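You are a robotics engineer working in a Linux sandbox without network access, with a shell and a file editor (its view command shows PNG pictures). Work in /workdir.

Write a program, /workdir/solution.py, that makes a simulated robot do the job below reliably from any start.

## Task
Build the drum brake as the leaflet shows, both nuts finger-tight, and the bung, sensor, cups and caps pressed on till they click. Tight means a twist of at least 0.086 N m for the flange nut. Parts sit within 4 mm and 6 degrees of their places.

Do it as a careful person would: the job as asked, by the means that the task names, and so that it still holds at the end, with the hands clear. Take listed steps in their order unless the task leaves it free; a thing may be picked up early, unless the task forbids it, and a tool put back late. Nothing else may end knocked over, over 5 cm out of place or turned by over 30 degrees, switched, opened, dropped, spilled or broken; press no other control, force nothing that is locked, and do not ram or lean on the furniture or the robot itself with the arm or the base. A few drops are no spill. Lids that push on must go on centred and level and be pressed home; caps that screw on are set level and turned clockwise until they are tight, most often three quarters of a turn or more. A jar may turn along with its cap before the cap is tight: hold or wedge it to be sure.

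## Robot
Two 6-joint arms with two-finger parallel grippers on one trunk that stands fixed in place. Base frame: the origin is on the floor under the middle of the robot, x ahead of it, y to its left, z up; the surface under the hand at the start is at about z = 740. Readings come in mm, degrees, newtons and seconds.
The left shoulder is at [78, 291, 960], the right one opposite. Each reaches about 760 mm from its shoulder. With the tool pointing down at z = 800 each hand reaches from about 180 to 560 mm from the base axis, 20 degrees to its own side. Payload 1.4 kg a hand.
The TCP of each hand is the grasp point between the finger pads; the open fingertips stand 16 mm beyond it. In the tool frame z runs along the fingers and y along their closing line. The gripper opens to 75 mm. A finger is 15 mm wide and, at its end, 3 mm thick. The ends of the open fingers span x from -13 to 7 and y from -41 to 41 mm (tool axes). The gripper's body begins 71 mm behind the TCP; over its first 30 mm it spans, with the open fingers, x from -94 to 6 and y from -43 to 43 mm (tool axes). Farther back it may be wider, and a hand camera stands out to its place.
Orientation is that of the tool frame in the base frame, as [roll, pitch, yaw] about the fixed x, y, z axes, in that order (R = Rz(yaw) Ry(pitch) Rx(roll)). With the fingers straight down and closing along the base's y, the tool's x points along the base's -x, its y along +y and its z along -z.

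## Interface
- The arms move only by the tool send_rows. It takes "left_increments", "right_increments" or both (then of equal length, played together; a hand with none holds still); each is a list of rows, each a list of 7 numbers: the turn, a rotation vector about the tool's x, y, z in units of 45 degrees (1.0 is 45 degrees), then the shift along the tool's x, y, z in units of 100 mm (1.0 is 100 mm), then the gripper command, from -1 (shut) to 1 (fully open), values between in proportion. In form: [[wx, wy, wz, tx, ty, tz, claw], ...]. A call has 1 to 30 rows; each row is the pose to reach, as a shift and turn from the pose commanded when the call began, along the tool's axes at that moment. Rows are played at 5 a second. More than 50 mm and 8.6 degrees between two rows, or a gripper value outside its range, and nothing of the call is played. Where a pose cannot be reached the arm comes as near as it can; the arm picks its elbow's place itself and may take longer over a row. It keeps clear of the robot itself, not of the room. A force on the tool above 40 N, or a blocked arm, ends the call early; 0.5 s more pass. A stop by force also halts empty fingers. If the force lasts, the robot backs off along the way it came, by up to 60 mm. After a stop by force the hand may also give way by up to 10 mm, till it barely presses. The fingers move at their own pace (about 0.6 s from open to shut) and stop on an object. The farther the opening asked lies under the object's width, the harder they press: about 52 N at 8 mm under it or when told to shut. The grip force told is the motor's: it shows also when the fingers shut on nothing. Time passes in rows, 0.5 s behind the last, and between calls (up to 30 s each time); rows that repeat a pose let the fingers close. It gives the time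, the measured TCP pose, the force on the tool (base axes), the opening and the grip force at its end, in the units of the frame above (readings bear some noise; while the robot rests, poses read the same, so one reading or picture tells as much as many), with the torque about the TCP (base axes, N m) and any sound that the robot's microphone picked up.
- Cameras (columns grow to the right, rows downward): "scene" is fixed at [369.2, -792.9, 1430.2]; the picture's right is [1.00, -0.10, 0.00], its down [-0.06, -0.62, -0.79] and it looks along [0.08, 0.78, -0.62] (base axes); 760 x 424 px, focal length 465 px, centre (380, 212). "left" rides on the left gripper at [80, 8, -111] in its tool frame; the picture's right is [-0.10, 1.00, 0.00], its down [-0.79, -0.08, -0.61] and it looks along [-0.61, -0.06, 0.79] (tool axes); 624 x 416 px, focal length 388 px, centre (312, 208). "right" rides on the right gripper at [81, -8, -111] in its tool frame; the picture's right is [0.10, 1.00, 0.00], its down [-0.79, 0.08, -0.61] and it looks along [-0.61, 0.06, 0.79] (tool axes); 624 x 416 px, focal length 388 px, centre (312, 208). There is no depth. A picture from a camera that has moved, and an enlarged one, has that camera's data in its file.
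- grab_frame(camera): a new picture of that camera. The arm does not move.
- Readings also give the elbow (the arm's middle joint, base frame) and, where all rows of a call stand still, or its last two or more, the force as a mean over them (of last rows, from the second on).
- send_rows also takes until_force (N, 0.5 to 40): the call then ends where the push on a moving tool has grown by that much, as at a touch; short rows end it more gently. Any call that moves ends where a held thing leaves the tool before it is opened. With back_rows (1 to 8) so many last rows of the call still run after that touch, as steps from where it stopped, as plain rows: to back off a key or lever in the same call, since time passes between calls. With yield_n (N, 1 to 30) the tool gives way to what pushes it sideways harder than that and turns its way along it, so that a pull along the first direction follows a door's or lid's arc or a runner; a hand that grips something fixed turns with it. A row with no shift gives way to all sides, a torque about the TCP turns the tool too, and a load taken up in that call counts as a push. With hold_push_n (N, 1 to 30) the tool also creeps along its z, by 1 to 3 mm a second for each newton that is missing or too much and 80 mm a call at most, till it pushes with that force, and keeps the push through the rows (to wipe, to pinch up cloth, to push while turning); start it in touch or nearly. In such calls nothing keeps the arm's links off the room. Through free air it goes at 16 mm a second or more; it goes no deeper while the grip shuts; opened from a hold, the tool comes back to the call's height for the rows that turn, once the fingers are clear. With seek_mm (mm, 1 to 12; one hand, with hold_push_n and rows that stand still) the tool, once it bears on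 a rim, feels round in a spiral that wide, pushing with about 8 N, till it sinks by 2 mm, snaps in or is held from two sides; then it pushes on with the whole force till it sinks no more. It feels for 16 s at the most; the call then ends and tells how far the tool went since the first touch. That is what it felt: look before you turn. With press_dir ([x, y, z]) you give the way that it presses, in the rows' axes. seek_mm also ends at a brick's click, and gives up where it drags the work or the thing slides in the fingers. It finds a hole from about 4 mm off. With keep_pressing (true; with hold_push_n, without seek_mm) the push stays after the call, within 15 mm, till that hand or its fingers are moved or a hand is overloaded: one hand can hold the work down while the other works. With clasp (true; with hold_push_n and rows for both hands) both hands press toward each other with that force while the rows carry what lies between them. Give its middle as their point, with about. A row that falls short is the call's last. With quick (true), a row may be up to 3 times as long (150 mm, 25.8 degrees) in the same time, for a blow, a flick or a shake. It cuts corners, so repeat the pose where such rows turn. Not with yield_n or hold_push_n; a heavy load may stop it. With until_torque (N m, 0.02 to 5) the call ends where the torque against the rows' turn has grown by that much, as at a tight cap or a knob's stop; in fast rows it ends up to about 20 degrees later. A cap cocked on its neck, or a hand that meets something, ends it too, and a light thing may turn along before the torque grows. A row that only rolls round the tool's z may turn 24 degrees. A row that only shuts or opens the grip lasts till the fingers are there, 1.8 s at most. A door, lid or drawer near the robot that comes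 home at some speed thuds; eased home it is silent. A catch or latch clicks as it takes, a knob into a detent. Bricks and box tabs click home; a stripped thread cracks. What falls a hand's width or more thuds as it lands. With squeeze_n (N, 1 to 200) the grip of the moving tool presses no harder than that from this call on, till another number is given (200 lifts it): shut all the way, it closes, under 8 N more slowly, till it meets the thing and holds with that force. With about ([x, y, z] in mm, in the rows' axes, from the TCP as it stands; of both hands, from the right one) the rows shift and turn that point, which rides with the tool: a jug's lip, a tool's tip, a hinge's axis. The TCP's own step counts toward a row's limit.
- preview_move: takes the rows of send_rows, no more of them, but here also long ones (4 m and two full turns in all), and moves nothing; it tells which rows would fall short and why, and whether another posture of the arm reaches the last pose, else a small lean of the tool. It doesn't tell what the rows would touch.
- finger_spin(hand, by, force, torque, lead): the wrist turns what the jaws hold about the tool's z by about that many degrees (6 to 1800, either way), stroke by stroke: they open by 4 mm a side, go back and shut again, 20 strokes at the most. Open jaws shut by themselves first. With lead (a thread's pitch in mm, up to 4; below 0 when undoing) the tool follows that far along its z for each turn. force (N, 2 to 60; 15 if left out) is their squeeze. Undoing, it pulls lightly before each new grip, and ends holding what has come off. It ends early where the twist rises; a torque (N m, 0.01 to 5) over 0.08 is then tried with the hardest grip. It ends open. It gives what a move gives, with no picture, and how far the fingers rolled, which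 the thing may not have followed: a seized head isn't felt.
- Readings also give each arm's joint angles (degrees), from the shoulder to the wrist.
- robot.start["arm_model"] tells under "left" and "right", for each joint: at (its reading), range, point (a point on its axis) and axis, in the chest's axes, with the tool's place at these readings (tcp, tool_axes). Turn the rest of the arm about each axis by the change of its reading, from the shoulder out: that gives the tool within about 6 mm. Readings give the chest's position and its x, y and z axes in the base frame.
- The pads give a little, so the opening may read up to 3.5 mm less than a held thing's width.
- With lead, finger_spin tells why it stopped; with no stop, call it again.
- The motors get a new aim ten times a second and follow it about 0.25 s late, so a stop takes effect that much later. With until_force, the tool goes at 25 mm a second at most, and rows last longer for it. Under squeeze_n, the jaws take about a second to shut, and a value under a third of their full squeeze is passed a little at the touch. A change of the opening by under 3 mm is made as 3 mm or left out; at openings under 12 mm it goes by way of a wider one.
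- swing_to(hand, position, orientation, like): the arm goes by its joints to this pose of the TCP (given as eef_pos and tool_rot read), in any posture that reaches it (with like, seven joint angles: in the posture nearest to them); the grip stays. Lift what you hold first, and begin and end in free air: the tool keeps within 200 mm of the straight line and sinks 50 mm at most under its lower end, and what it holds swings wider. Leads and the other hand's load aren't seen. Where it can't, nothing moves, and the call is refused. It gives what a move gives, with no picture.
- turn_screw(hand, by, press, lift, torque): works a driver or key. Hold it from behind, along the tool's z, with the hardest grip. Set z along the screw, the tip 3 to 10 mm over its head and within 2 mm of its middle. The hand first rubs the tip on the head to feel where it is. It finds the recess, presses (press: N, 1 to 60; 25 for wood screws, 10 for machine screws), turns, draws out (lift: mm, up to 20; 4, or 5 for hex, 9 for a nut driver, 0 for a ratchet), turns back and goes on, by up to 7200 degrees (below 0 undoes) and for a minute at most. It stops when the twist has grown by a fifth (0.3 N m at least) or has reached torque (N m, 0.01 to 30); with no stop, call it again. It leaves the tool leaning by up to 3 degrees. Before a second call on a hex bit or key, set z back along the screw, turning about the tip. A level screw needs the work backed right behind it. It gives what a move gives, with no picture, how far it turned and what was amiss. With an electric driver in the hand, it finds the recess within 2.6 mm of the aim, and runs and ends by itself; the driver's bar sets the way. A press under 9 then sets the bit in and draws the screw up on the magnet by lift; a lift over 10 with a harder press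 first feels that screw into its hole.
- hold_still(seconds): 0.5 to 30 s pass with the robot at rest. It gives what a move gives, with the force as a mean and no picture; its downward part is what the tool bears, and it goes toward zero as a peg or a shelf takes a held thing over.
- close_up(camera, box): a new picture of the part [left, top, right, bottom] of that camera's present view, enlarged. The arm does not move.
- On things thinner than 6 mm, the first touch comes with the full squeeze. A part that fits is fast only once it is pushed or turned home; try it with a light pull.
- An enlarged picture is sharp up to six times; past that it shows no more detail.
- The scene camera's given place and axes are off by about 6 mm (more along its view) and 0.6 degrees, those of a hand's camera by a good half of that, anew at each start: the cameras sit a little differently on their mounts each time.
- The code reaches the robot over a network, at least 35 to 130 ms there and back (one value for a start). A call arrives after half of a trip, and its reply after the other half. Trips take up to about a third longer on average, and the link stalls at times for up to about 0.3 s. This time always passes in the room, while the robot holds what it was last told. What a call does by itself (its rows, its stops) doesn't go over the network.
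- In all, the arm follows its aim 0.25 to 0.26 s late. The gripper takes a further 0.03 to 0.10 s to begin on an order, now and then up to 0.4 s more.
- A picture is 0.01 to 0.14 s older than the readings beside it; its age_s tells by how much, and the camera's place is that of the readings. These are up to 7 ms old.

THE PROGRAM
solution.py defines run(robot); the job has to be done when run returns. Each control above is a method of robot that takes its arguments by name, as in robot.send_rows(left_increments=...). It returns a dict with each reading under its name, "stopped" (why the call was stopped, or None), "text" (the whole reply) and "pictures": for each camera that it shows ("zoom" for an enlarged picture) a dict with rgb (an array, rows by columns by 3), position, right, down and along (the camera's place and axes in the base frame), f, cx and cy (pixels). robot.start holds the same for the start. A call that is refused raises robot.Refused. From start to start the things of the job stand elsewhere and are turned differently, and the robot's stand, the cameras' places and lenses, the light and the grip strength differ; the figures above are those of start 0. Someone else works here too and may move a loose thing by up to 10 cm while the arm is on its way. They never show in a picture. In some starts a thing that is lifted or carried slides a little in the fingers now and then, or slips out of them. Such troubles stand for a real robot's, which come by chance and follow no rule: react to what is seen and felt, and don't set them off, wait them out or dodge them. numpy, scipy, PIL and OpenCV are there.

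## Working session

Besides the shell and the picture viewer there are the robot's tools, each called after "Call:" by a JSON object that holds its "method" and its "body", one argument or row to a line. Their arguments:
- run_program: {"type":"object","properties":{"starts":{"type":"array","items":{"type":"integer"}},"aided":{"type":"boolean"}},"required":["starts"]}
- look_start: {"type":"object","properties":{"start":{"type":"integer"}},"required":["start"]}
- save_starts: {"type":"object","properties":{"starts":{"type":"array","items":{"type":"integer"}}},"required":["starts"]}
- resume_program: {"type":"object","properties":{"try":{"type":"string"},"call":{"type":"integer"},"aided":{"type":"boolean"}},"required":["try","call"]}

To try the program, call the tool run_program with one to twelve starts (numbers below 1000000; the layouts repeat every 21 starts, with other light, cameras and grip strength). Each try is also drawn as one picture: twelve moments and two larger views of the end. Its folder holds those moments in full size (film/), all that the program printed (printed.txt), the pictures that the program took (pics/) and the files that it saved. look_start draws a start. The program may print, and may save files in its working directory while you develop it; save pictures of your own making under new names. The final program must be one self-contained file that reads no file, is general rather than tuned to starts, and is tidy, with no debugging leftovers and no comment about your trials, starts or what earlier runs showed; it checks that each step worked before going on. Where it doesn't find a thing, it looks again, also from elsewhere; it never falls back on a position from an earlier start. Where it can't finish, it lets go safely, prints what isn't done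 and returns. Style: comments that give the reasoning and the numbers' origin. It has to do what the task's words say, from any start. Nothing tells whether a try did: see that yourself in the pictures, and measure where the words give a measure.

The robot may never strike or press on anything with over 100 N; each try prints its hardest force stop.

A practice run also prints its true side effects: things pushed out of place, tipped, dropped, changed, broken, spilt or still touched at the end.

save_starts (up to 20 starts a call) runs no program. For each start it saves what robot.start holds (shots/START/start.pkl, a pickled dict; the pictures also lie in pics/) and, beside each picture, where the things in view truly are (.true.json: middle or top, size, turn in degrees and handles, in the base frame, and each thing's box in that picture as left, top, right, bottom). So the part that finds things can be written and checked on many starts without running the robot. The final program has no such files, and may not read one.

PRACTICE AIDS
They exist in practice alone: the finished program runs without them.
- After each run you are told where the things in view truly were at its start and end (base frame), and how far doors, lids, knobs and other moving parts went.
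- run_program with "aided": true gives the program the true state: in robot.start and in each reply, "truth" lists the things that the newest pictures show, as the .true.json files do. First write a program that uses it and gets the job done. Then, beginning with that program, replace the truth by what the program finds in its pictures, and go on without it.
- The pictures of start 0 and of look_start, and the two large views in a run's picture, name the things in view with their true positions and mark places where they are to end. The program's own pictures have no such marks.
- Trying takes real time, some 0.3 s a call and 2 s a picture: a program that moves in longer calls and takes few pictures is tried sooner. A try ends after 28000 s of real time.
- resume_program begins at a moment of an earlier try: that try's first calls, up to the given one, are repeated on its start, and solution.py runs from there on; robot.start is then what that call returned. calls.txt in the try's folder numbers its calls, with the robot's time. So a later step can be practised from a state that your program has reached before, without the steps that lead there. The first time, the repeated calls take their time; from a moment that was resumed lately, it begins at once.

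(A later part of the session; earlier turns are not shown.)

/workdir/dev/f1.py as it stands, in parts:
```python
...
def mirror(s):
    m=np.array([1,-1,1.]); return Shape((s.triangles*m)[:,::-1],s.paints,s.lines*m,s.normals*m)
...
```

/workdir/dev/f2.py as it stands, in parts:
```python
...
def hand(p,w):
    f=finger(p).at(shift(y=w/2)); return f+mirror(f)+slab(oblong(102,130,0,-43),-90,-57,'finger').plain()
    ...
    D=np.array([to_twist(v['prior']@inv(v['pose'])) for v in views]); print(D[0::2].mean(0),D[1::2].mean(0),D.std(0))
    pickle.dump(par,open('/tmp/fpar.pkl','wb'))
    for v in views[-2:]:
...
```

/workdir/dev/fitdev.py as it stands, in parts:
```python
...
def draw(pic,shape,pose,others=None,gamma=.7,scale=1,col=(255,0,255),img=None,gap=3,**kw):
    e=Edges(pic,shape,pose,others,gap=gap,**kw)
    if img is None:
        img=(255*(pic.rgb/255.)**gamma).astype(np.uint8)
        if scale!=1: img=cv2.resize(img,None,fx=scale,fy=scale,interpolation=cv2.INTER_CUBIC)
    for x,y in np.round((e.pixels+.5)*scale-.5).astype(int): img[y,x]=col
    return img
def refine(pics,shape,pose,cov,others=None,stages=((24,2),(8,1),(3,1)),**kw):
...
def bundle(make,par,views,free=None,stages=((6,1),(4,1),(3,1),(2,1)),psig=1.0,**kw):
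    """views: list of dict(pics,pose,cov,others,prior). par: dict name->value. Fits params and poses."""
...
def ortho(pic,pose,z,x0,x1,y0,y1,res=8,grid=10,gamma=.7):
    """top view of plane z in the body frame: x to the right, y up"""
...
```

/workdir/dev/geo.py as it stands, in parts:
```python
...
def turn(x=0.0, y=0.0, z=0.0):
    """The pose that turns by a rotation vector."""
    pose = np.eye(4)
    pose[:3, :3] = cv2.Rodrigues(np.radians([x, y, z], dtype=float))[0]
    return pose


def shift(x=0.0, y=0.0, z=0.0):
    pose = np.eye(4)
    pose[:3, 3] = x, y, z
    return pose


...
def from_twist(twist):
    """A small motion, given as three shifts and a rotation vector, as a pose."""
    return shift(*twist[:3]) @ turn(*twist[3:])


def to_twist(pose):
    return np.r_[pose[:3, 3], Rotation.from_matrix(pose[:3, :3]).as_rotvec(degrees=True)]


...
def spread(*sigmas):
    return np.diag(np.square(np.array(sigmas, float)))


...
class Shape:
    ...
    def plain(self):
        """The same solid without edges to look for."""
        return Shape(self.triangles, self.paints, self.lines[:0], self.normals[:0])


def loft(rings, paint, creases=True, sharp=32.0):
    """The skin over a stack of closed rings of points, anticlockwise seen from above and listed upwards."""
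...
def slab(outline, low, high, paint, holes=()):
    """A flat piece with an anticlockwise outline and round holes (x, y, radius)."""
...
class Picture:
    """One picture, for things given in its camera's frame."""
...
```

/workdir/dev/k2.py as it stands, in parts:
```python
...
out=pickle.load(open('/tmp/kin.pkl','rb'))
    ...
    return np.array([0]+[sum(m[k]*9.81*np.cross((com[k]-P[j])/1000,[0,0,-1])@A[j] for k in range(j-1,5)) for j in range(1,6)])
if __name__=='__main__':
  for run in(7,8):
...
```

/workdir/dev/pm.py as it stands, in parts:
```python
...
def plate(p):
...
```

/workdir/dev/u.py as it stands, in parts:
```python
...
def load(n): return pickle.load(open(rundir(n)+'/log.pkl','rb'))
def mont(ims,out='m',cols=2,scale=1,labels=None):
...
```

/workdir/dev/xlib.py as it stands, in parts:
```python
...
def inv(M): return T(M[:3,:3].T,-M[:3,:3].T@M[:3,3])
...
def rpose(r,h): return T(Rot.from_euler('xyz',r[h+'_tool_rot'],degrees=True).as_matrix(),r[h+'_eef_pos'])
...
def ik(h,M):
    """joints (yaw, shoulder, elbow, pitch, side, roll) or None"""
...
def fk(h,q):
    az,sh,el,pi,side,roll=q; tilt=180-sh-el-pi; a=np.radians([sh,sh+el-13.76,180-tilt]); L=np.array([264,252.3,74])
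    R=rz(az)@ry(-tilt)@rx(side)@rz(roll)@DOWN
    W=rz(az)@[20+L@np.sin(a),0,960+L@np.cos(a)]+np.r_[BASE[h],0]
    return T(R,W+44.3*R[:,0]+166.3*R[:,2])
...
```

```bash
cd /workdir/dev; cat > c6.py <<'E'
from k2 import *
import json
from f2 import hand
fpar=pickle.load(open('/tmp/fpar.pkl','rb'))
P=u.load(6)['pics']
if __name__=='__main__':
    res=out[6]; hs=['left','right']
    mnt={h:from_twist(np.median([to_twist(x['m']) for x in res if x['h']==h],0)) for h in hs}
    for x in res: x['q6']=ik(x['h'],rpose(x['r'],x['h']))[0]
    def f(p,show=False):
        PL=shift(*p[:3])@turn(*p[3:6]); r=[p[3:5]/.05,[(p[2]-764)/1]]; D=[]
        for k,h in enumerate(hs):
            o=p[6+12*k:][:12]; r+=[o[:6]/[.5,.7,1,3,3,3],o[6:]/[1,1,1,.3,.3,.3]]
            for x in res:
                if x['h']!=h: continue
                d=to_twist(inv(fk(h,x['q6']+o[:6])@from_twist(o[6:]))@PL@inv(x['pose'])@mnt[h]); D.append(d); r.append(d/[.7,.7,.7,.15,.15,.15])
        return np.array(D) if show else np.concatenate(r)
    p=least_squares(f,np.r_[550,30,770,np.zeros(27)],x_scale='jac').x
    print(p[:6],p[6:18],p[18:],f(p,1),sep='\n')
    C={}
    for i,pc in enumerate(P):
        h=pc['cam']; o=p[6+12*hs.index(h):][:12]
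        C[i]=fk(h,ik(h,rpose(pc['r'],h))[0]+o[:6])@from_twist(o[6:])@inv(mnt[h])
    pickle.dump((C,mnt),open('/tmp/c6.pkl','wb'))
C,mnt=pickle.load(open('/tmp/c6.pkl','rb'))
def view(i,pose,n=3,sig=(4,4,2,.5,.5,3)):
    h=P[i]['cam']
    return dict(pics=[Picture(P[i+k]) for k in range(n)],pose=inv(C[i])@pose,cov=spread(*sig),others=hand(fpar,P[i]['r'][h+'_width']).at(mnt[h]))
E
python c6.py; cat > t.py <<'E'
from c6 import *
pose=shift(567,195,740)@turn(z=-80)
ims=[]
for i in (25,28,31,34,37):
    v=view(i,pose); print(i,inv(v['pose'])[:3,3])
u.mont([(255*(P[i]['rgb']/255)**.75).astype(np.uint8) for i in (26,27,29,30,35,39)],'a',cols=2)
E
python t.py
```

```text
[541.25  36.76 764.09   0.    -0.     1.6 ]
[ 0.04  0.29  0.16 -1.96 -0.69  1.92 -0.22  0.18 -0.02 -0.3  -0.29 -0.03]
[-0.2   0.25  0.16 -1.39 -0.96  3.51  0.03 -0.13  0.06  0.41 -0.19 -0.03]
[[-0.29  0.03 -0.69 -0.12 -0.05  0.  ]
 [-1.05  0.38 -0.21 -0.03 -0.08  0.01]
 [-0.14  0.08  0.09  0.09  0.09 -0.06]
 [ 1.23  0.23  0.45  0.04  0.1   0.18]
 [ 0.14 -0.63  0.36 -0.06 -0.13 -0.15]
 [-0.59 -0.46 -0.4  -0.07  0.04  0.03]
 [ 0.2   0.37  0.16  0.09 -0.06  0.21]
 [ 0.4   0.02  0.28  0.08 -0.03 -0.24]]
25 [ -45.91 -111.21  208.06]
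28 [ 60.83 -89.48 216.66]
31 [-103.48  -18.28  217.33]
34 [ 84.14 -37.51 225.62]
37 [-84.    33.86 225.31]
```

View /workdir/v/a.png

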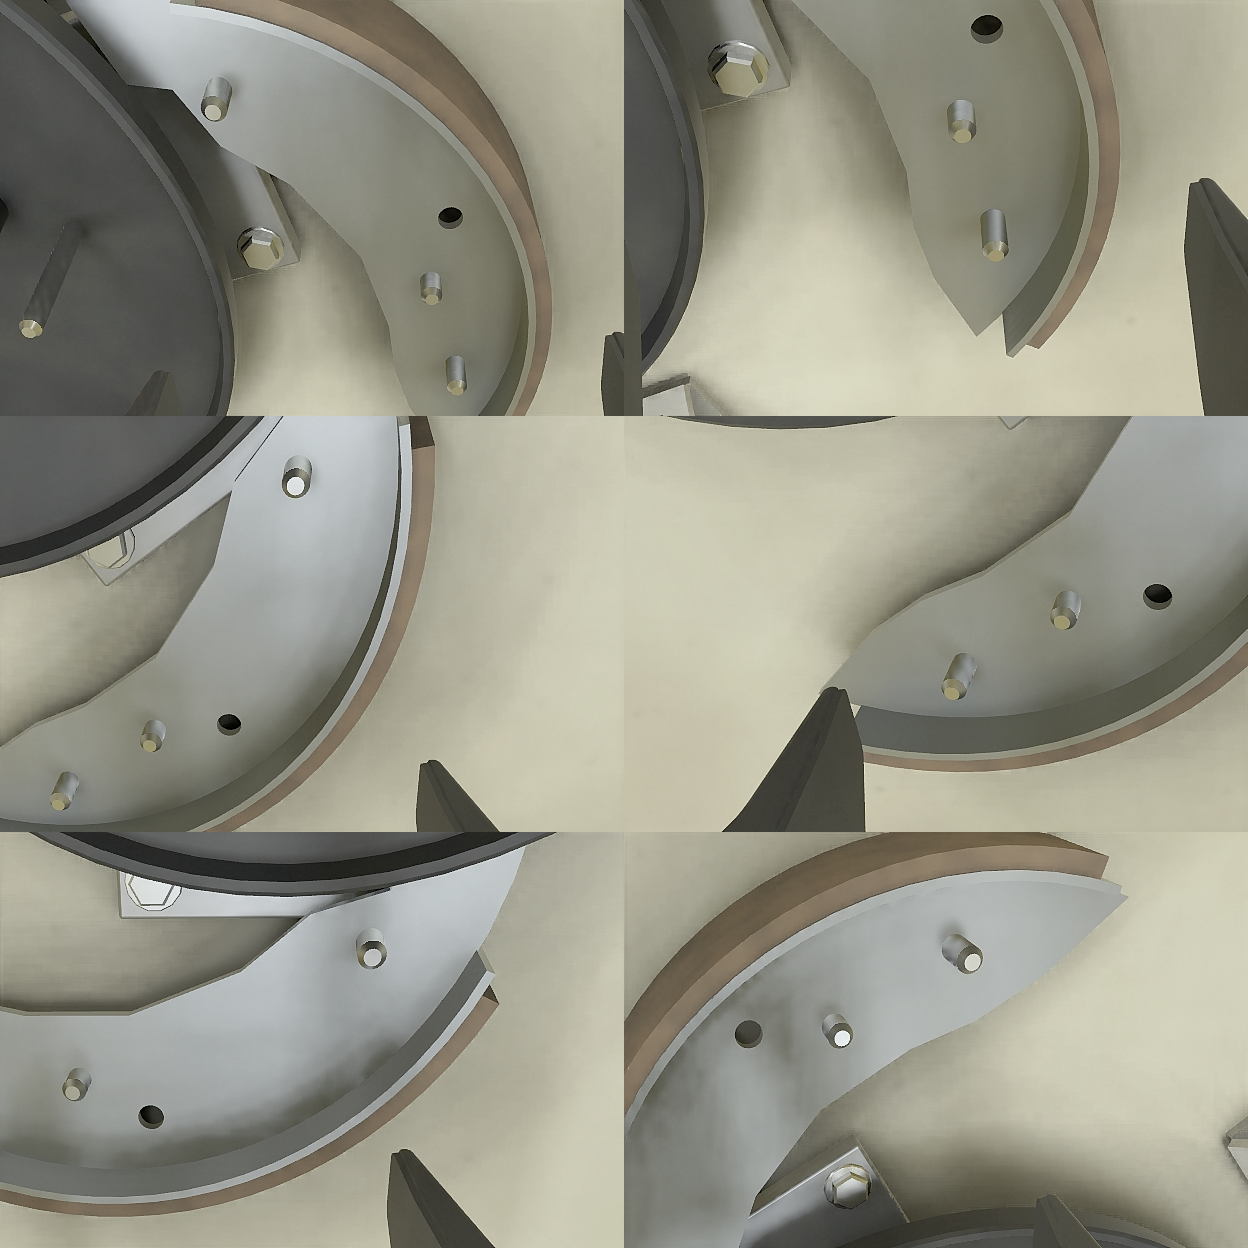

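```bash
cd /workdir/dev; cat > t.py <<'E'
from c6 import *
ims=[]
pose=shift(567,195,740)@turn(z=10)
for i in (28,34):
    v=view(i,pose); ims.append(ortho(v['pics'][0],v['pose'],17,-100,100,-50,50,res=5))
pose=shift(557,-162,740)@turn(z=5)
for i in (100,103):
    v=view(i,pose); ims.append(ortho(v['pics'][0],v['pose'],17,-100,100,-50,50,res=5))
u.mont(ims,'a',cols=2,scale=.8)
E
python t.py
```

```text
(no output)
```

View /workdir/v/a.png

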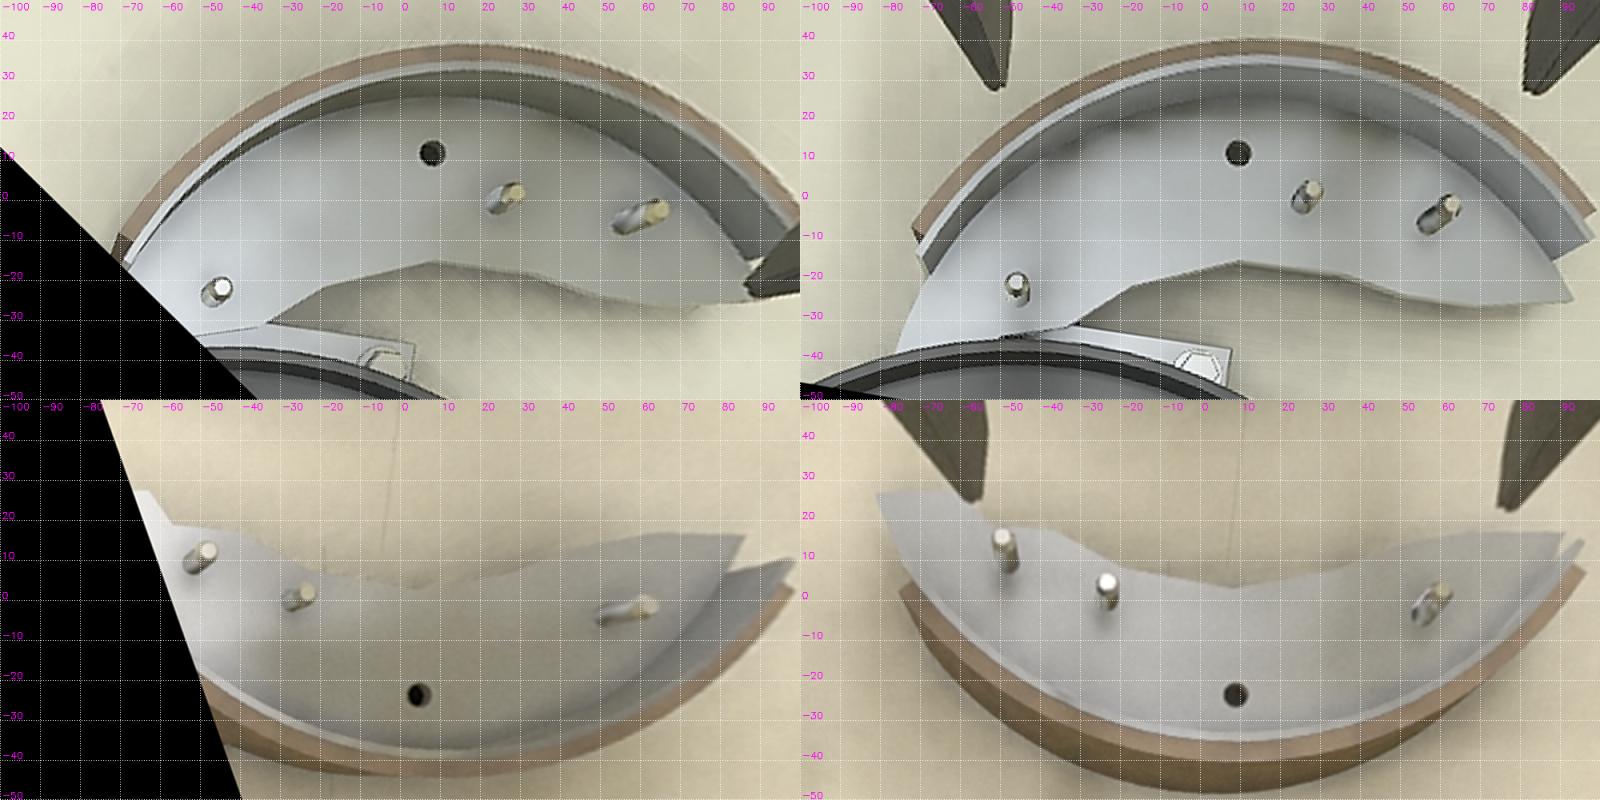

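```bash
cd /workdir/dev; cat > m_shoe.py <<'E'
from c6 import *
from f1 import mirror
def band(r0,r1,a0,a1,lo,hi,paint,n=25):
    ang=np.radians(np.linspace(a0,a1,n))
    ring=lambda a,q:[(r*np.cos(a),r*np.sin(a),z) for r,z in q]
    q=[(r0,lo),(r0,hi),(r1,hi),(r1,lo)]; m=[((r0+r1)/2,(lo+hi)/2)]*4
    c=np.zeros(n+2,bool); c[[1,-2]]=True
    return loft([ring(ang[0],m)]+[ring(a,q) for a in ang]+[ring(ang[-1],m)],paint,c)
def shoe(p,side):
    inner=[(p['x%d'%k],p['y%d'%k]) for k in range(10)]
    o=np.r_[arc(p['Rw'],p['a0'],p['a1'],25),inner]
    s=slab(o,p['w0'],p['w1'],'web',[(0,79,p['hr'])])+band(p['Rw'],p['Rr'],p['b0'],p['b1'],0,p['H'],'web')+band(p['Rr'],p['Rl'],p['c0'],p['c1'],p['l0'],p['l1'],'brown')
    for k in ('U','D','L' if side>0 else 'T'): s+=pin(p[k+'x'],p[k+'y'],p[k+'r'],p['w1'],p[k+'h'],p['pb'])
    return s if side>0 else mirror(s)
par=dict(Rw=93,a0=25,a1=162,w0=14,w1=17,hr=3.2,Rr=95.5,Rl=100,b0=33,b1=147,c0=35,c1=145,H=30,l0=0.5,l1=29.5,pb=1,
  Ux=47,Uy=61,Ur=2.5,Uh=33,Dx=-57,Dy=44,Dr=2.5,Dh=27,Lx=16,Ly=66,Lr=2.5,Lh=26,Tx=-34,Ty=55,Tr=2.5,Th=26)
for k,(x,y) in enumerate([(-68,26),(-60,34),(-44,37),(-27,46),(0,52),(27,47),(41,42),(58,39.5),(66,39.5),(75,39.6)]): par['x%d'%k]=x; par['y%d'%k]=y
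if __name__=='__main__':
    views=[]
    from pm import plate; PL=plate(pickle.load(open('/tmp/pv3.pkl','rb'))[1]).plain()
    for side,pose,idx in((1,shift(567,195,740)@turn(z=11.5)@shift(8.5,-67),(25,28,31,34,37)),(-1,shift(557,-162,740)@turn(z=6.5)@shift(7,55),(100,103,106,109,112))):
        for i in idx:
            v=view(i,pose); v['others']+=PL.at(inv(C[i])@shift(541.25,36.76,764))
            for pc in v['pics']: pc.arg=(side,)
            v['prior']=v['pose']
            v['pose'],q,H=refine(v['pics'][:1],lambda s:shoe(par,s),v['pose'],v['cov'],v['others'],stages=((20,2),(10,1.5),(5,1)))
            views.append(v)
    par=bundle(shoe,par,views,[k for k in par if k not in('x8','x9')],stages=((14,1.5),(10,1),(8,1),(6,1),(6,1),(4,1),(4,1),(3,1),(2,1),(2,1)),psig=1.5,gap=4)
    pickle.dump((views,par),open('/tmp/shoe.pkl','wb'))
    print(np.array([to_twist(inv(v['prior'])@v['pose']) for v in views]))
    u.mont([draw(views[i]['pics'][k],shoe(par,1 if i<5 else -1),views[i]['pose'],views[i]['others'],gap=5) for i,k in((3,1),(3,2),(5,1),(7,2))],'a')
E
python m_shoe.py
```

```text
Rw=95.39(0.04) a0=24.52(0.06) a1=165.83(0.06) w0=12.74(0.40) w1=12.74(0.40) hr=2.37(0.02) Rr=95.40(0.04) Rl=99.90(0.04) b0=31.88(0.05) b1=149.03(0.06) c0=35.93(0.05) c1=146.70(0.05) H=30.77(0.40) l0=-2.53(0.41) l1=30.23(0.40) pb=0.21(0.03) Ux=48.12(0.05) Uy=60.16(0.04) Ur=2.24(0.02) Uh=27.76(0.41) Dx=-57.62(0.05) Dy=42.76(0.05) Dr=2.22(0.02) Dh=26.08(0.41) Lx=15.98(0.05) Ly=65.81(0.05) Lr=2.10(0.03) Lh=23.92(0.41) Tx=-35.10(0.07) Ty=54.59(0.12) Tr=0.02(0.05) Th=25.73(0.69) x0=-68.22(0.12) y0=23.36(0.09) x1=-62.41(0.11) y1=32.20(0.07) x2=-45.31(0.15) y2=34.45(0.07) x3=-28.66(0.15) y3=44.53(0.06) x4=-0.47(0.11) y4=50.93(0.04) x5=25.50(0.24) y5=47.21(0.06) x6=41.29(0.32) y6=41.41(0.10) x7=59.71(0.48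) y7=38.56(0.08) y8=38.69(0.07) y9=39.14(0.07)
q [0.72 0.74 0.78 0.74 0.78 0.66 0.76 0.69 0.77 0.73]
[[ 0.15  0.32 -2.27 -0.23 -0.11 -0.79]
 [ 3.38  2.38 -5.24 -1.21 -1.28 -1.22]
 [-0.72  0.23 -1.17 -0.44 -0.22 -0.83]
 [ 2.56  3.11 -4.82 -1.46 -1.12 -1.33]
 [-0.14  0.61 -1.59 -0.21  0.13 -1.06]
 [ 1.01  0.76 -3.41  1.02  0.06  0.37]
 [ 1.79  1.63 -0.5   0.93 -0.11  0.44]
 [ 1.14 -1.12 -4.52  1.52 -0.99  0.64]
 [ 2.5   2.36 -0.68  0.72  0.32  0.57]
 [-1.18 -0.78 -3.5   1.77  0.04  0.45]]
```

View /workdir/v/a.png

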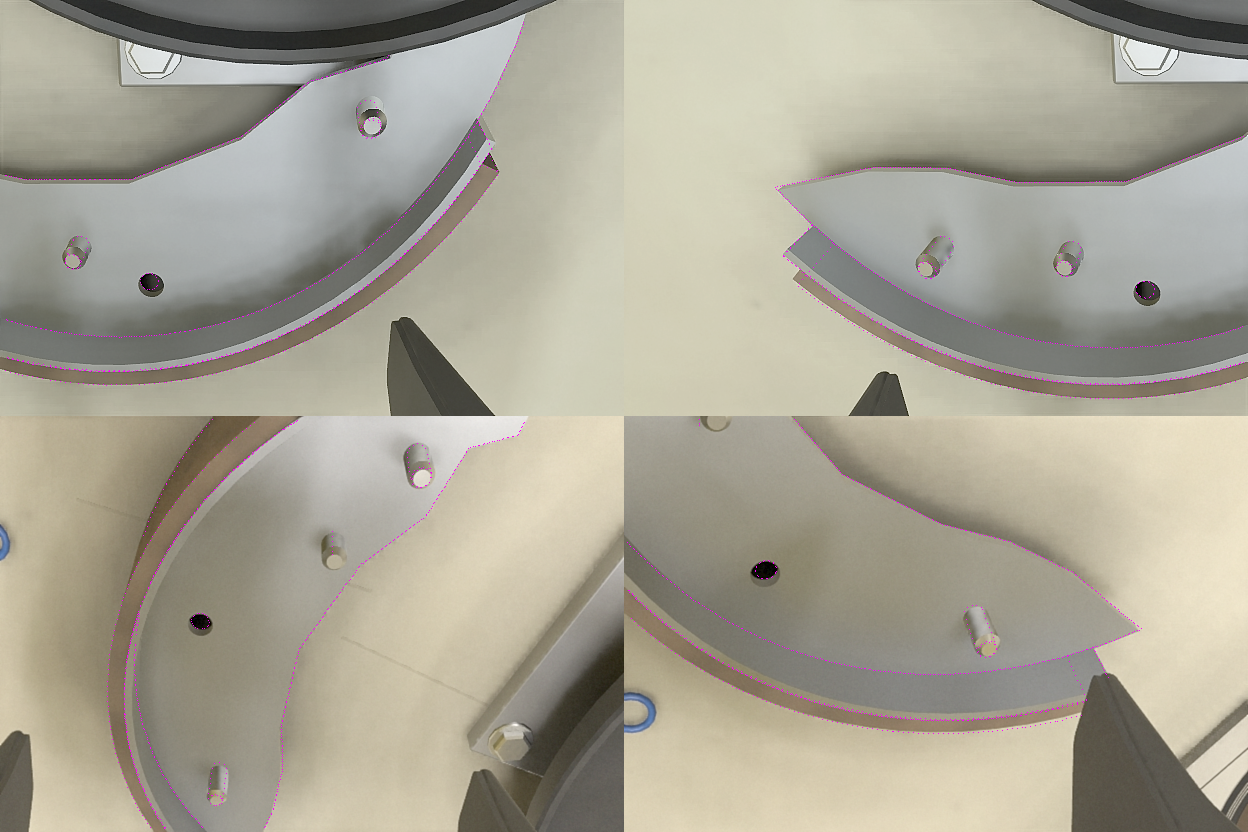

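```bash
cd /workdir/dev; cat > m_shoe2.py <<'E'
from m_shoe import *
def sh(p,side):
    q=dict(p); q.update(w0=p['w1']-p['wt'],Rw=p['Rr']-p['rt'],l0=p['lg'],l1=p['H']-p['lg'],Ur=p['pr'],Dr=p['pr'],Lr=p['pr'],Tr=p['pr']); return shoe(q,side)
if __name__=='__main__':
    views,par=pickle.load(open('/tmp/shoe.pkl','rb'))
    for k in 'w0 Rw l0 l1 Ur Dr Lr Tr'.split(): del par[k]
    par.update(wt=3,w1=17,rt=2.2,H=32,lg=1,pr=3,pb=1.3,hr=3.1,Uh=32,Dh=29,Lh=27,Th=27,Rr=95.5,b0=28.5)
    for v in views: v['pose']=v['pose']@shift(z=-2)
    fixed='wt rt lg pr pb hr x8 x9'.split()
    par=bundle(sh,par,views,[k for k in par if k not in fixed],stages=((8,1),(6,1),(4,1),(4,1),(3,1),(3,1)),psig=1.5,gap=3)
    par=bundle(sh,par,views,[k for k in par if k not in('x8','x9')],stages=((3,1),(2,1),(2,1),(2,1)),psig=1,gap=3)
    pickle.dump((views,par),open('/tmp/shoe2.pkl','wb'))
    print(np.array([to_twist(inv(v['prior'])@v['pose']) for v in views]))
    u.mont([draw(views[i]['pics'][k],sh(par,1 if i<5 else -1),views[i]['pose'],views[i]['others'],gap=5) for i,k in((3,1),(3,2),(5,1),(7,2))],'a')
E
python m_shoe2.py
```

```text
a0=25.23(0.05) a1=164.25(0.05) w1=17.83(0.09) Rr=95.53(0.03) Rl=99.98(0.03) b0=31.55(0.13) b1=147.81(0.04) c0=35.06(0.04) c1=144.84(0.04) H=32.55(0.10) Ux=47.90(0.04) Uy=60.04(0.03) Uh=30.36(0.11) Dx=-56.86(0.04) Dy=44.16(0.04) Dh=29.31(0.12) Lx=15.97(0.04) Ly=66.05(0.03) Lh=26.31(0.11) Tx=-31.93(0.04) Ty=54.10(0.04) Th=26.34(0.13) x0=-67.71(0.10) y0=25.21(0.08) x1=-61.76(0.09) y1=34.07(0.07) x2=-44.94(0.14) y2=36.07(0.07) x3=-27.94(0.15) y3=46.02(0.06) x4=-0.05(0.11) y4=52.01(0.03) x5=25.69(0.23) y5=48.05(0.06) x6=41.87(0.32) y6=42.04(0.10) x7=59.89(0.47) y7=39.04(0.08) y8=39.22(0.07) y9=39.49(0.06)
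q [0.82 0.83 0.77 0.81 0.81 0.75 0.75 0.73 0.75 0.74]
a0=25.24(0.05) a1=164.21(0.05) w1=17.93(0.10) hr=3.14(0.02) Rr=95.39(0.03) Rl=99.90(0.03) b0=32.19(0.04) b1=147.78(0.04) c0=35.13(0.04) c1=144.81(0.04) H=32.75(0.10) pb=1.21(0.02) Ux=47.85(0.04) Uy=60.05(0.03) Uh=30.45(0.11) Dx=-56.81(0.04) Dy=44.18(0.04) Dh=29.41(0.12) Lx=15.94(0.04) Ly=66.05(0.03) Lh=26.44(0.12) Tx=-31.91(0.04) Ty=54.10(0.04) Th=26.42(0.13) x0=-67.66(0.10) y0=25.26(0.08) x1=-61.67(0.10) y1=34.12(0.07) x2=-44.86(0.14) y2=36.14(0.07) x3=-27.88(0.15) y3=46.06(0.06) x4=-0.04(0.11) y4=52.04(0.03) x5=25.67(0.23) y5=48.08(0.06) x6=41.87(0.31) y6=42.08(0.09) x7=59.83(0.44) y7=39.10(0.07) y8=39.27(0.07) y9=39.55(0.06) wt=3.00(0.05) rt=2.04(0.01) lg=0.99(0.02) pr=2.99(0.01)
q [0.83 0.83 0.79 0.82 0.82 0.76 0.76 0.73 0.76 0.76]
[[-0.22  0.69 -4.6   0.44 -0.04 -0.3 ]
 [ 1.13  0.75 -4.67  0.62  0.08 -0.16]
 [-0.89  0.63 -4.89  0.51  0.06 -0.47]
 [ 1.95  1.15 -4.92  0.61  0.29 -0.07]
 [-0.09  0.84 -4.73  0.41  0.1  -0.52]
 [-0.58  0.43 -4.49  0.07  0.24 -0.11]
 [ 1.68  1.31 -3.66  0.2   0.1   0.01]
 [-0.49  0.79 -4.21 -0.01  0.42 -0.49]
 [ 2.57  2.28 -3.31  0.38  0.3   0.01]
 [-1.11  1.08 -4.34  0.11  0.61 -0.45]]
```

View /workdir/v/a.png

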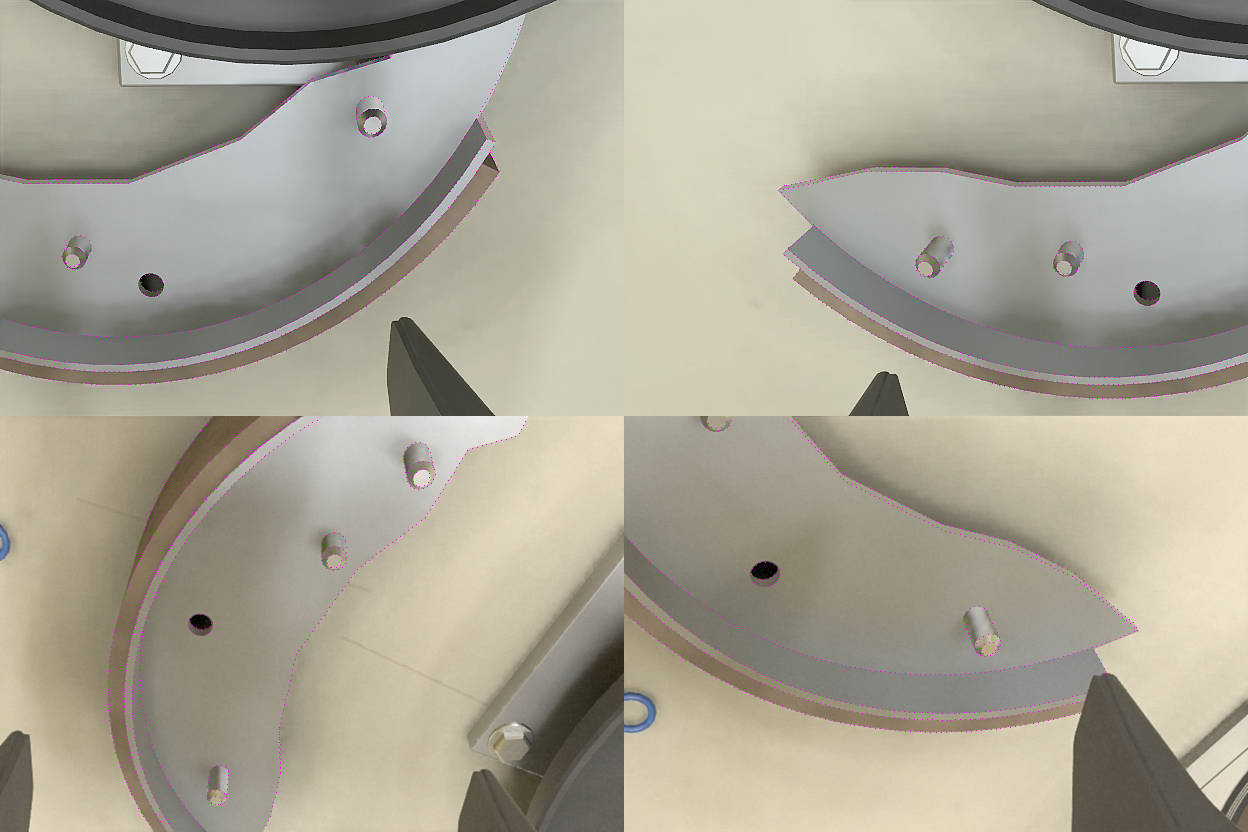

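```bash
cd /workdir/dev
sed -i 's/^C,mnt=pickle.load(open(.\/tmp\/c6.pkl.,.rb.))/C,mnt=pickle.load(open("\/tmp\/c6.pkl","rb")); C={k:shift(z=4.5)@v for k,v in C.items()}/' c6.py; cat > t.py <<'E'
from c6 import *
u.mont([(255*(P[i]['rgb']/255)**.8).astype(np.uint8) for i in (41,42,44,45,47,48)],'a',cols=2)
u.mont([(255*(P[i]['rgb']/255)**.8).astype(np.uint8) for i in (50,51,53,54,56,57)],'b',cols=2)
E
python t.py
```

```text
(no output)
```

View /workdir/v/a.png

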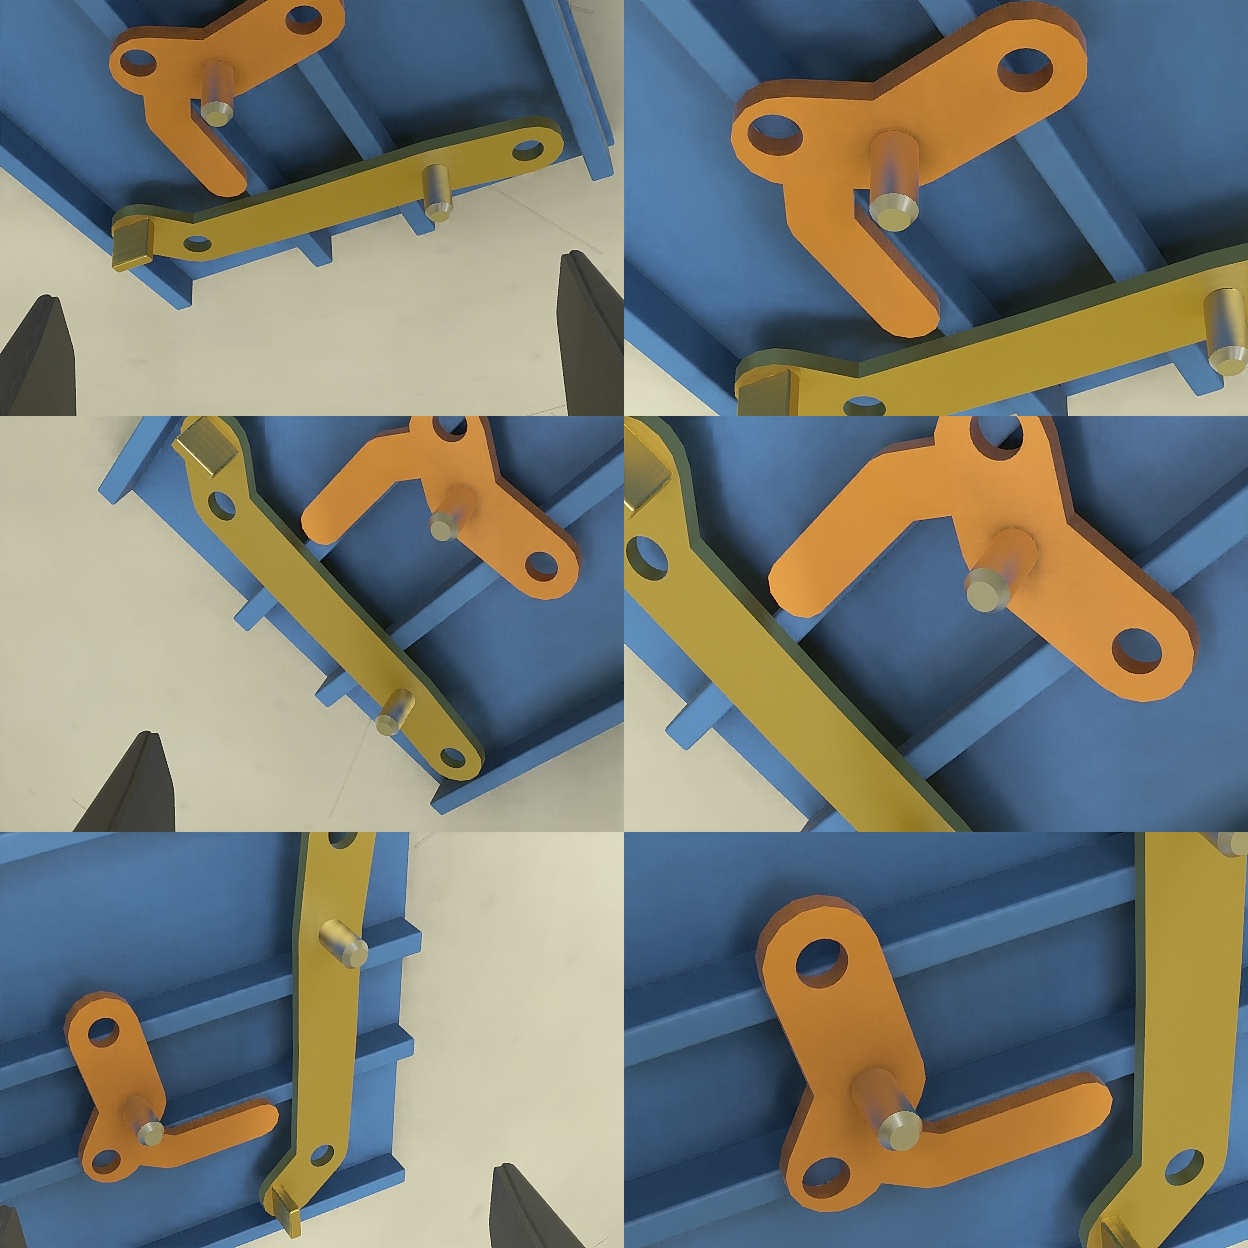

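View /workdir/v/b.png

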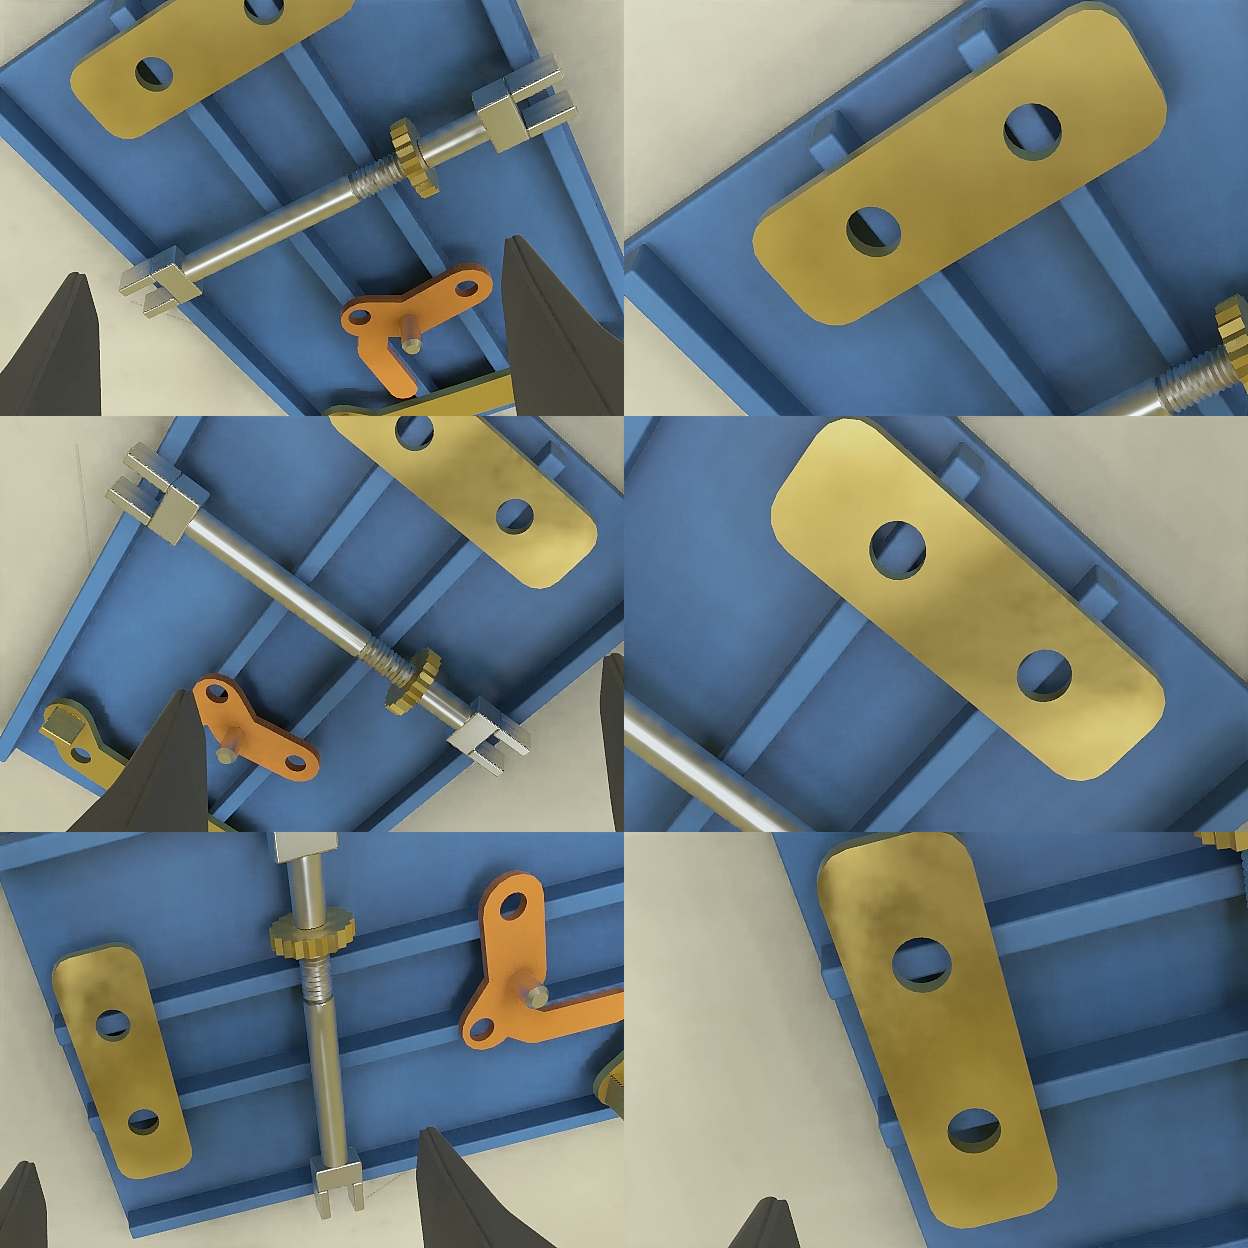

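```bash
cd /workdir/dev; cat > t.py <<'E'
from c6 import *
ims=[]
pose=shift(662,439,740)@turn(z=35)
v=view(40,pose); ims.append(ortho(v['pics'][0],v['pose'],16,-60,30,-65,65,res=8))
v=view(49,pose); ims.append(ortho(v['pics'][0],v['pose'],16,-170,-70,-65,80,res=7.17))
u.mont(ims,'a',cols=2)
E
python t.py
```

```text
(no output)
```

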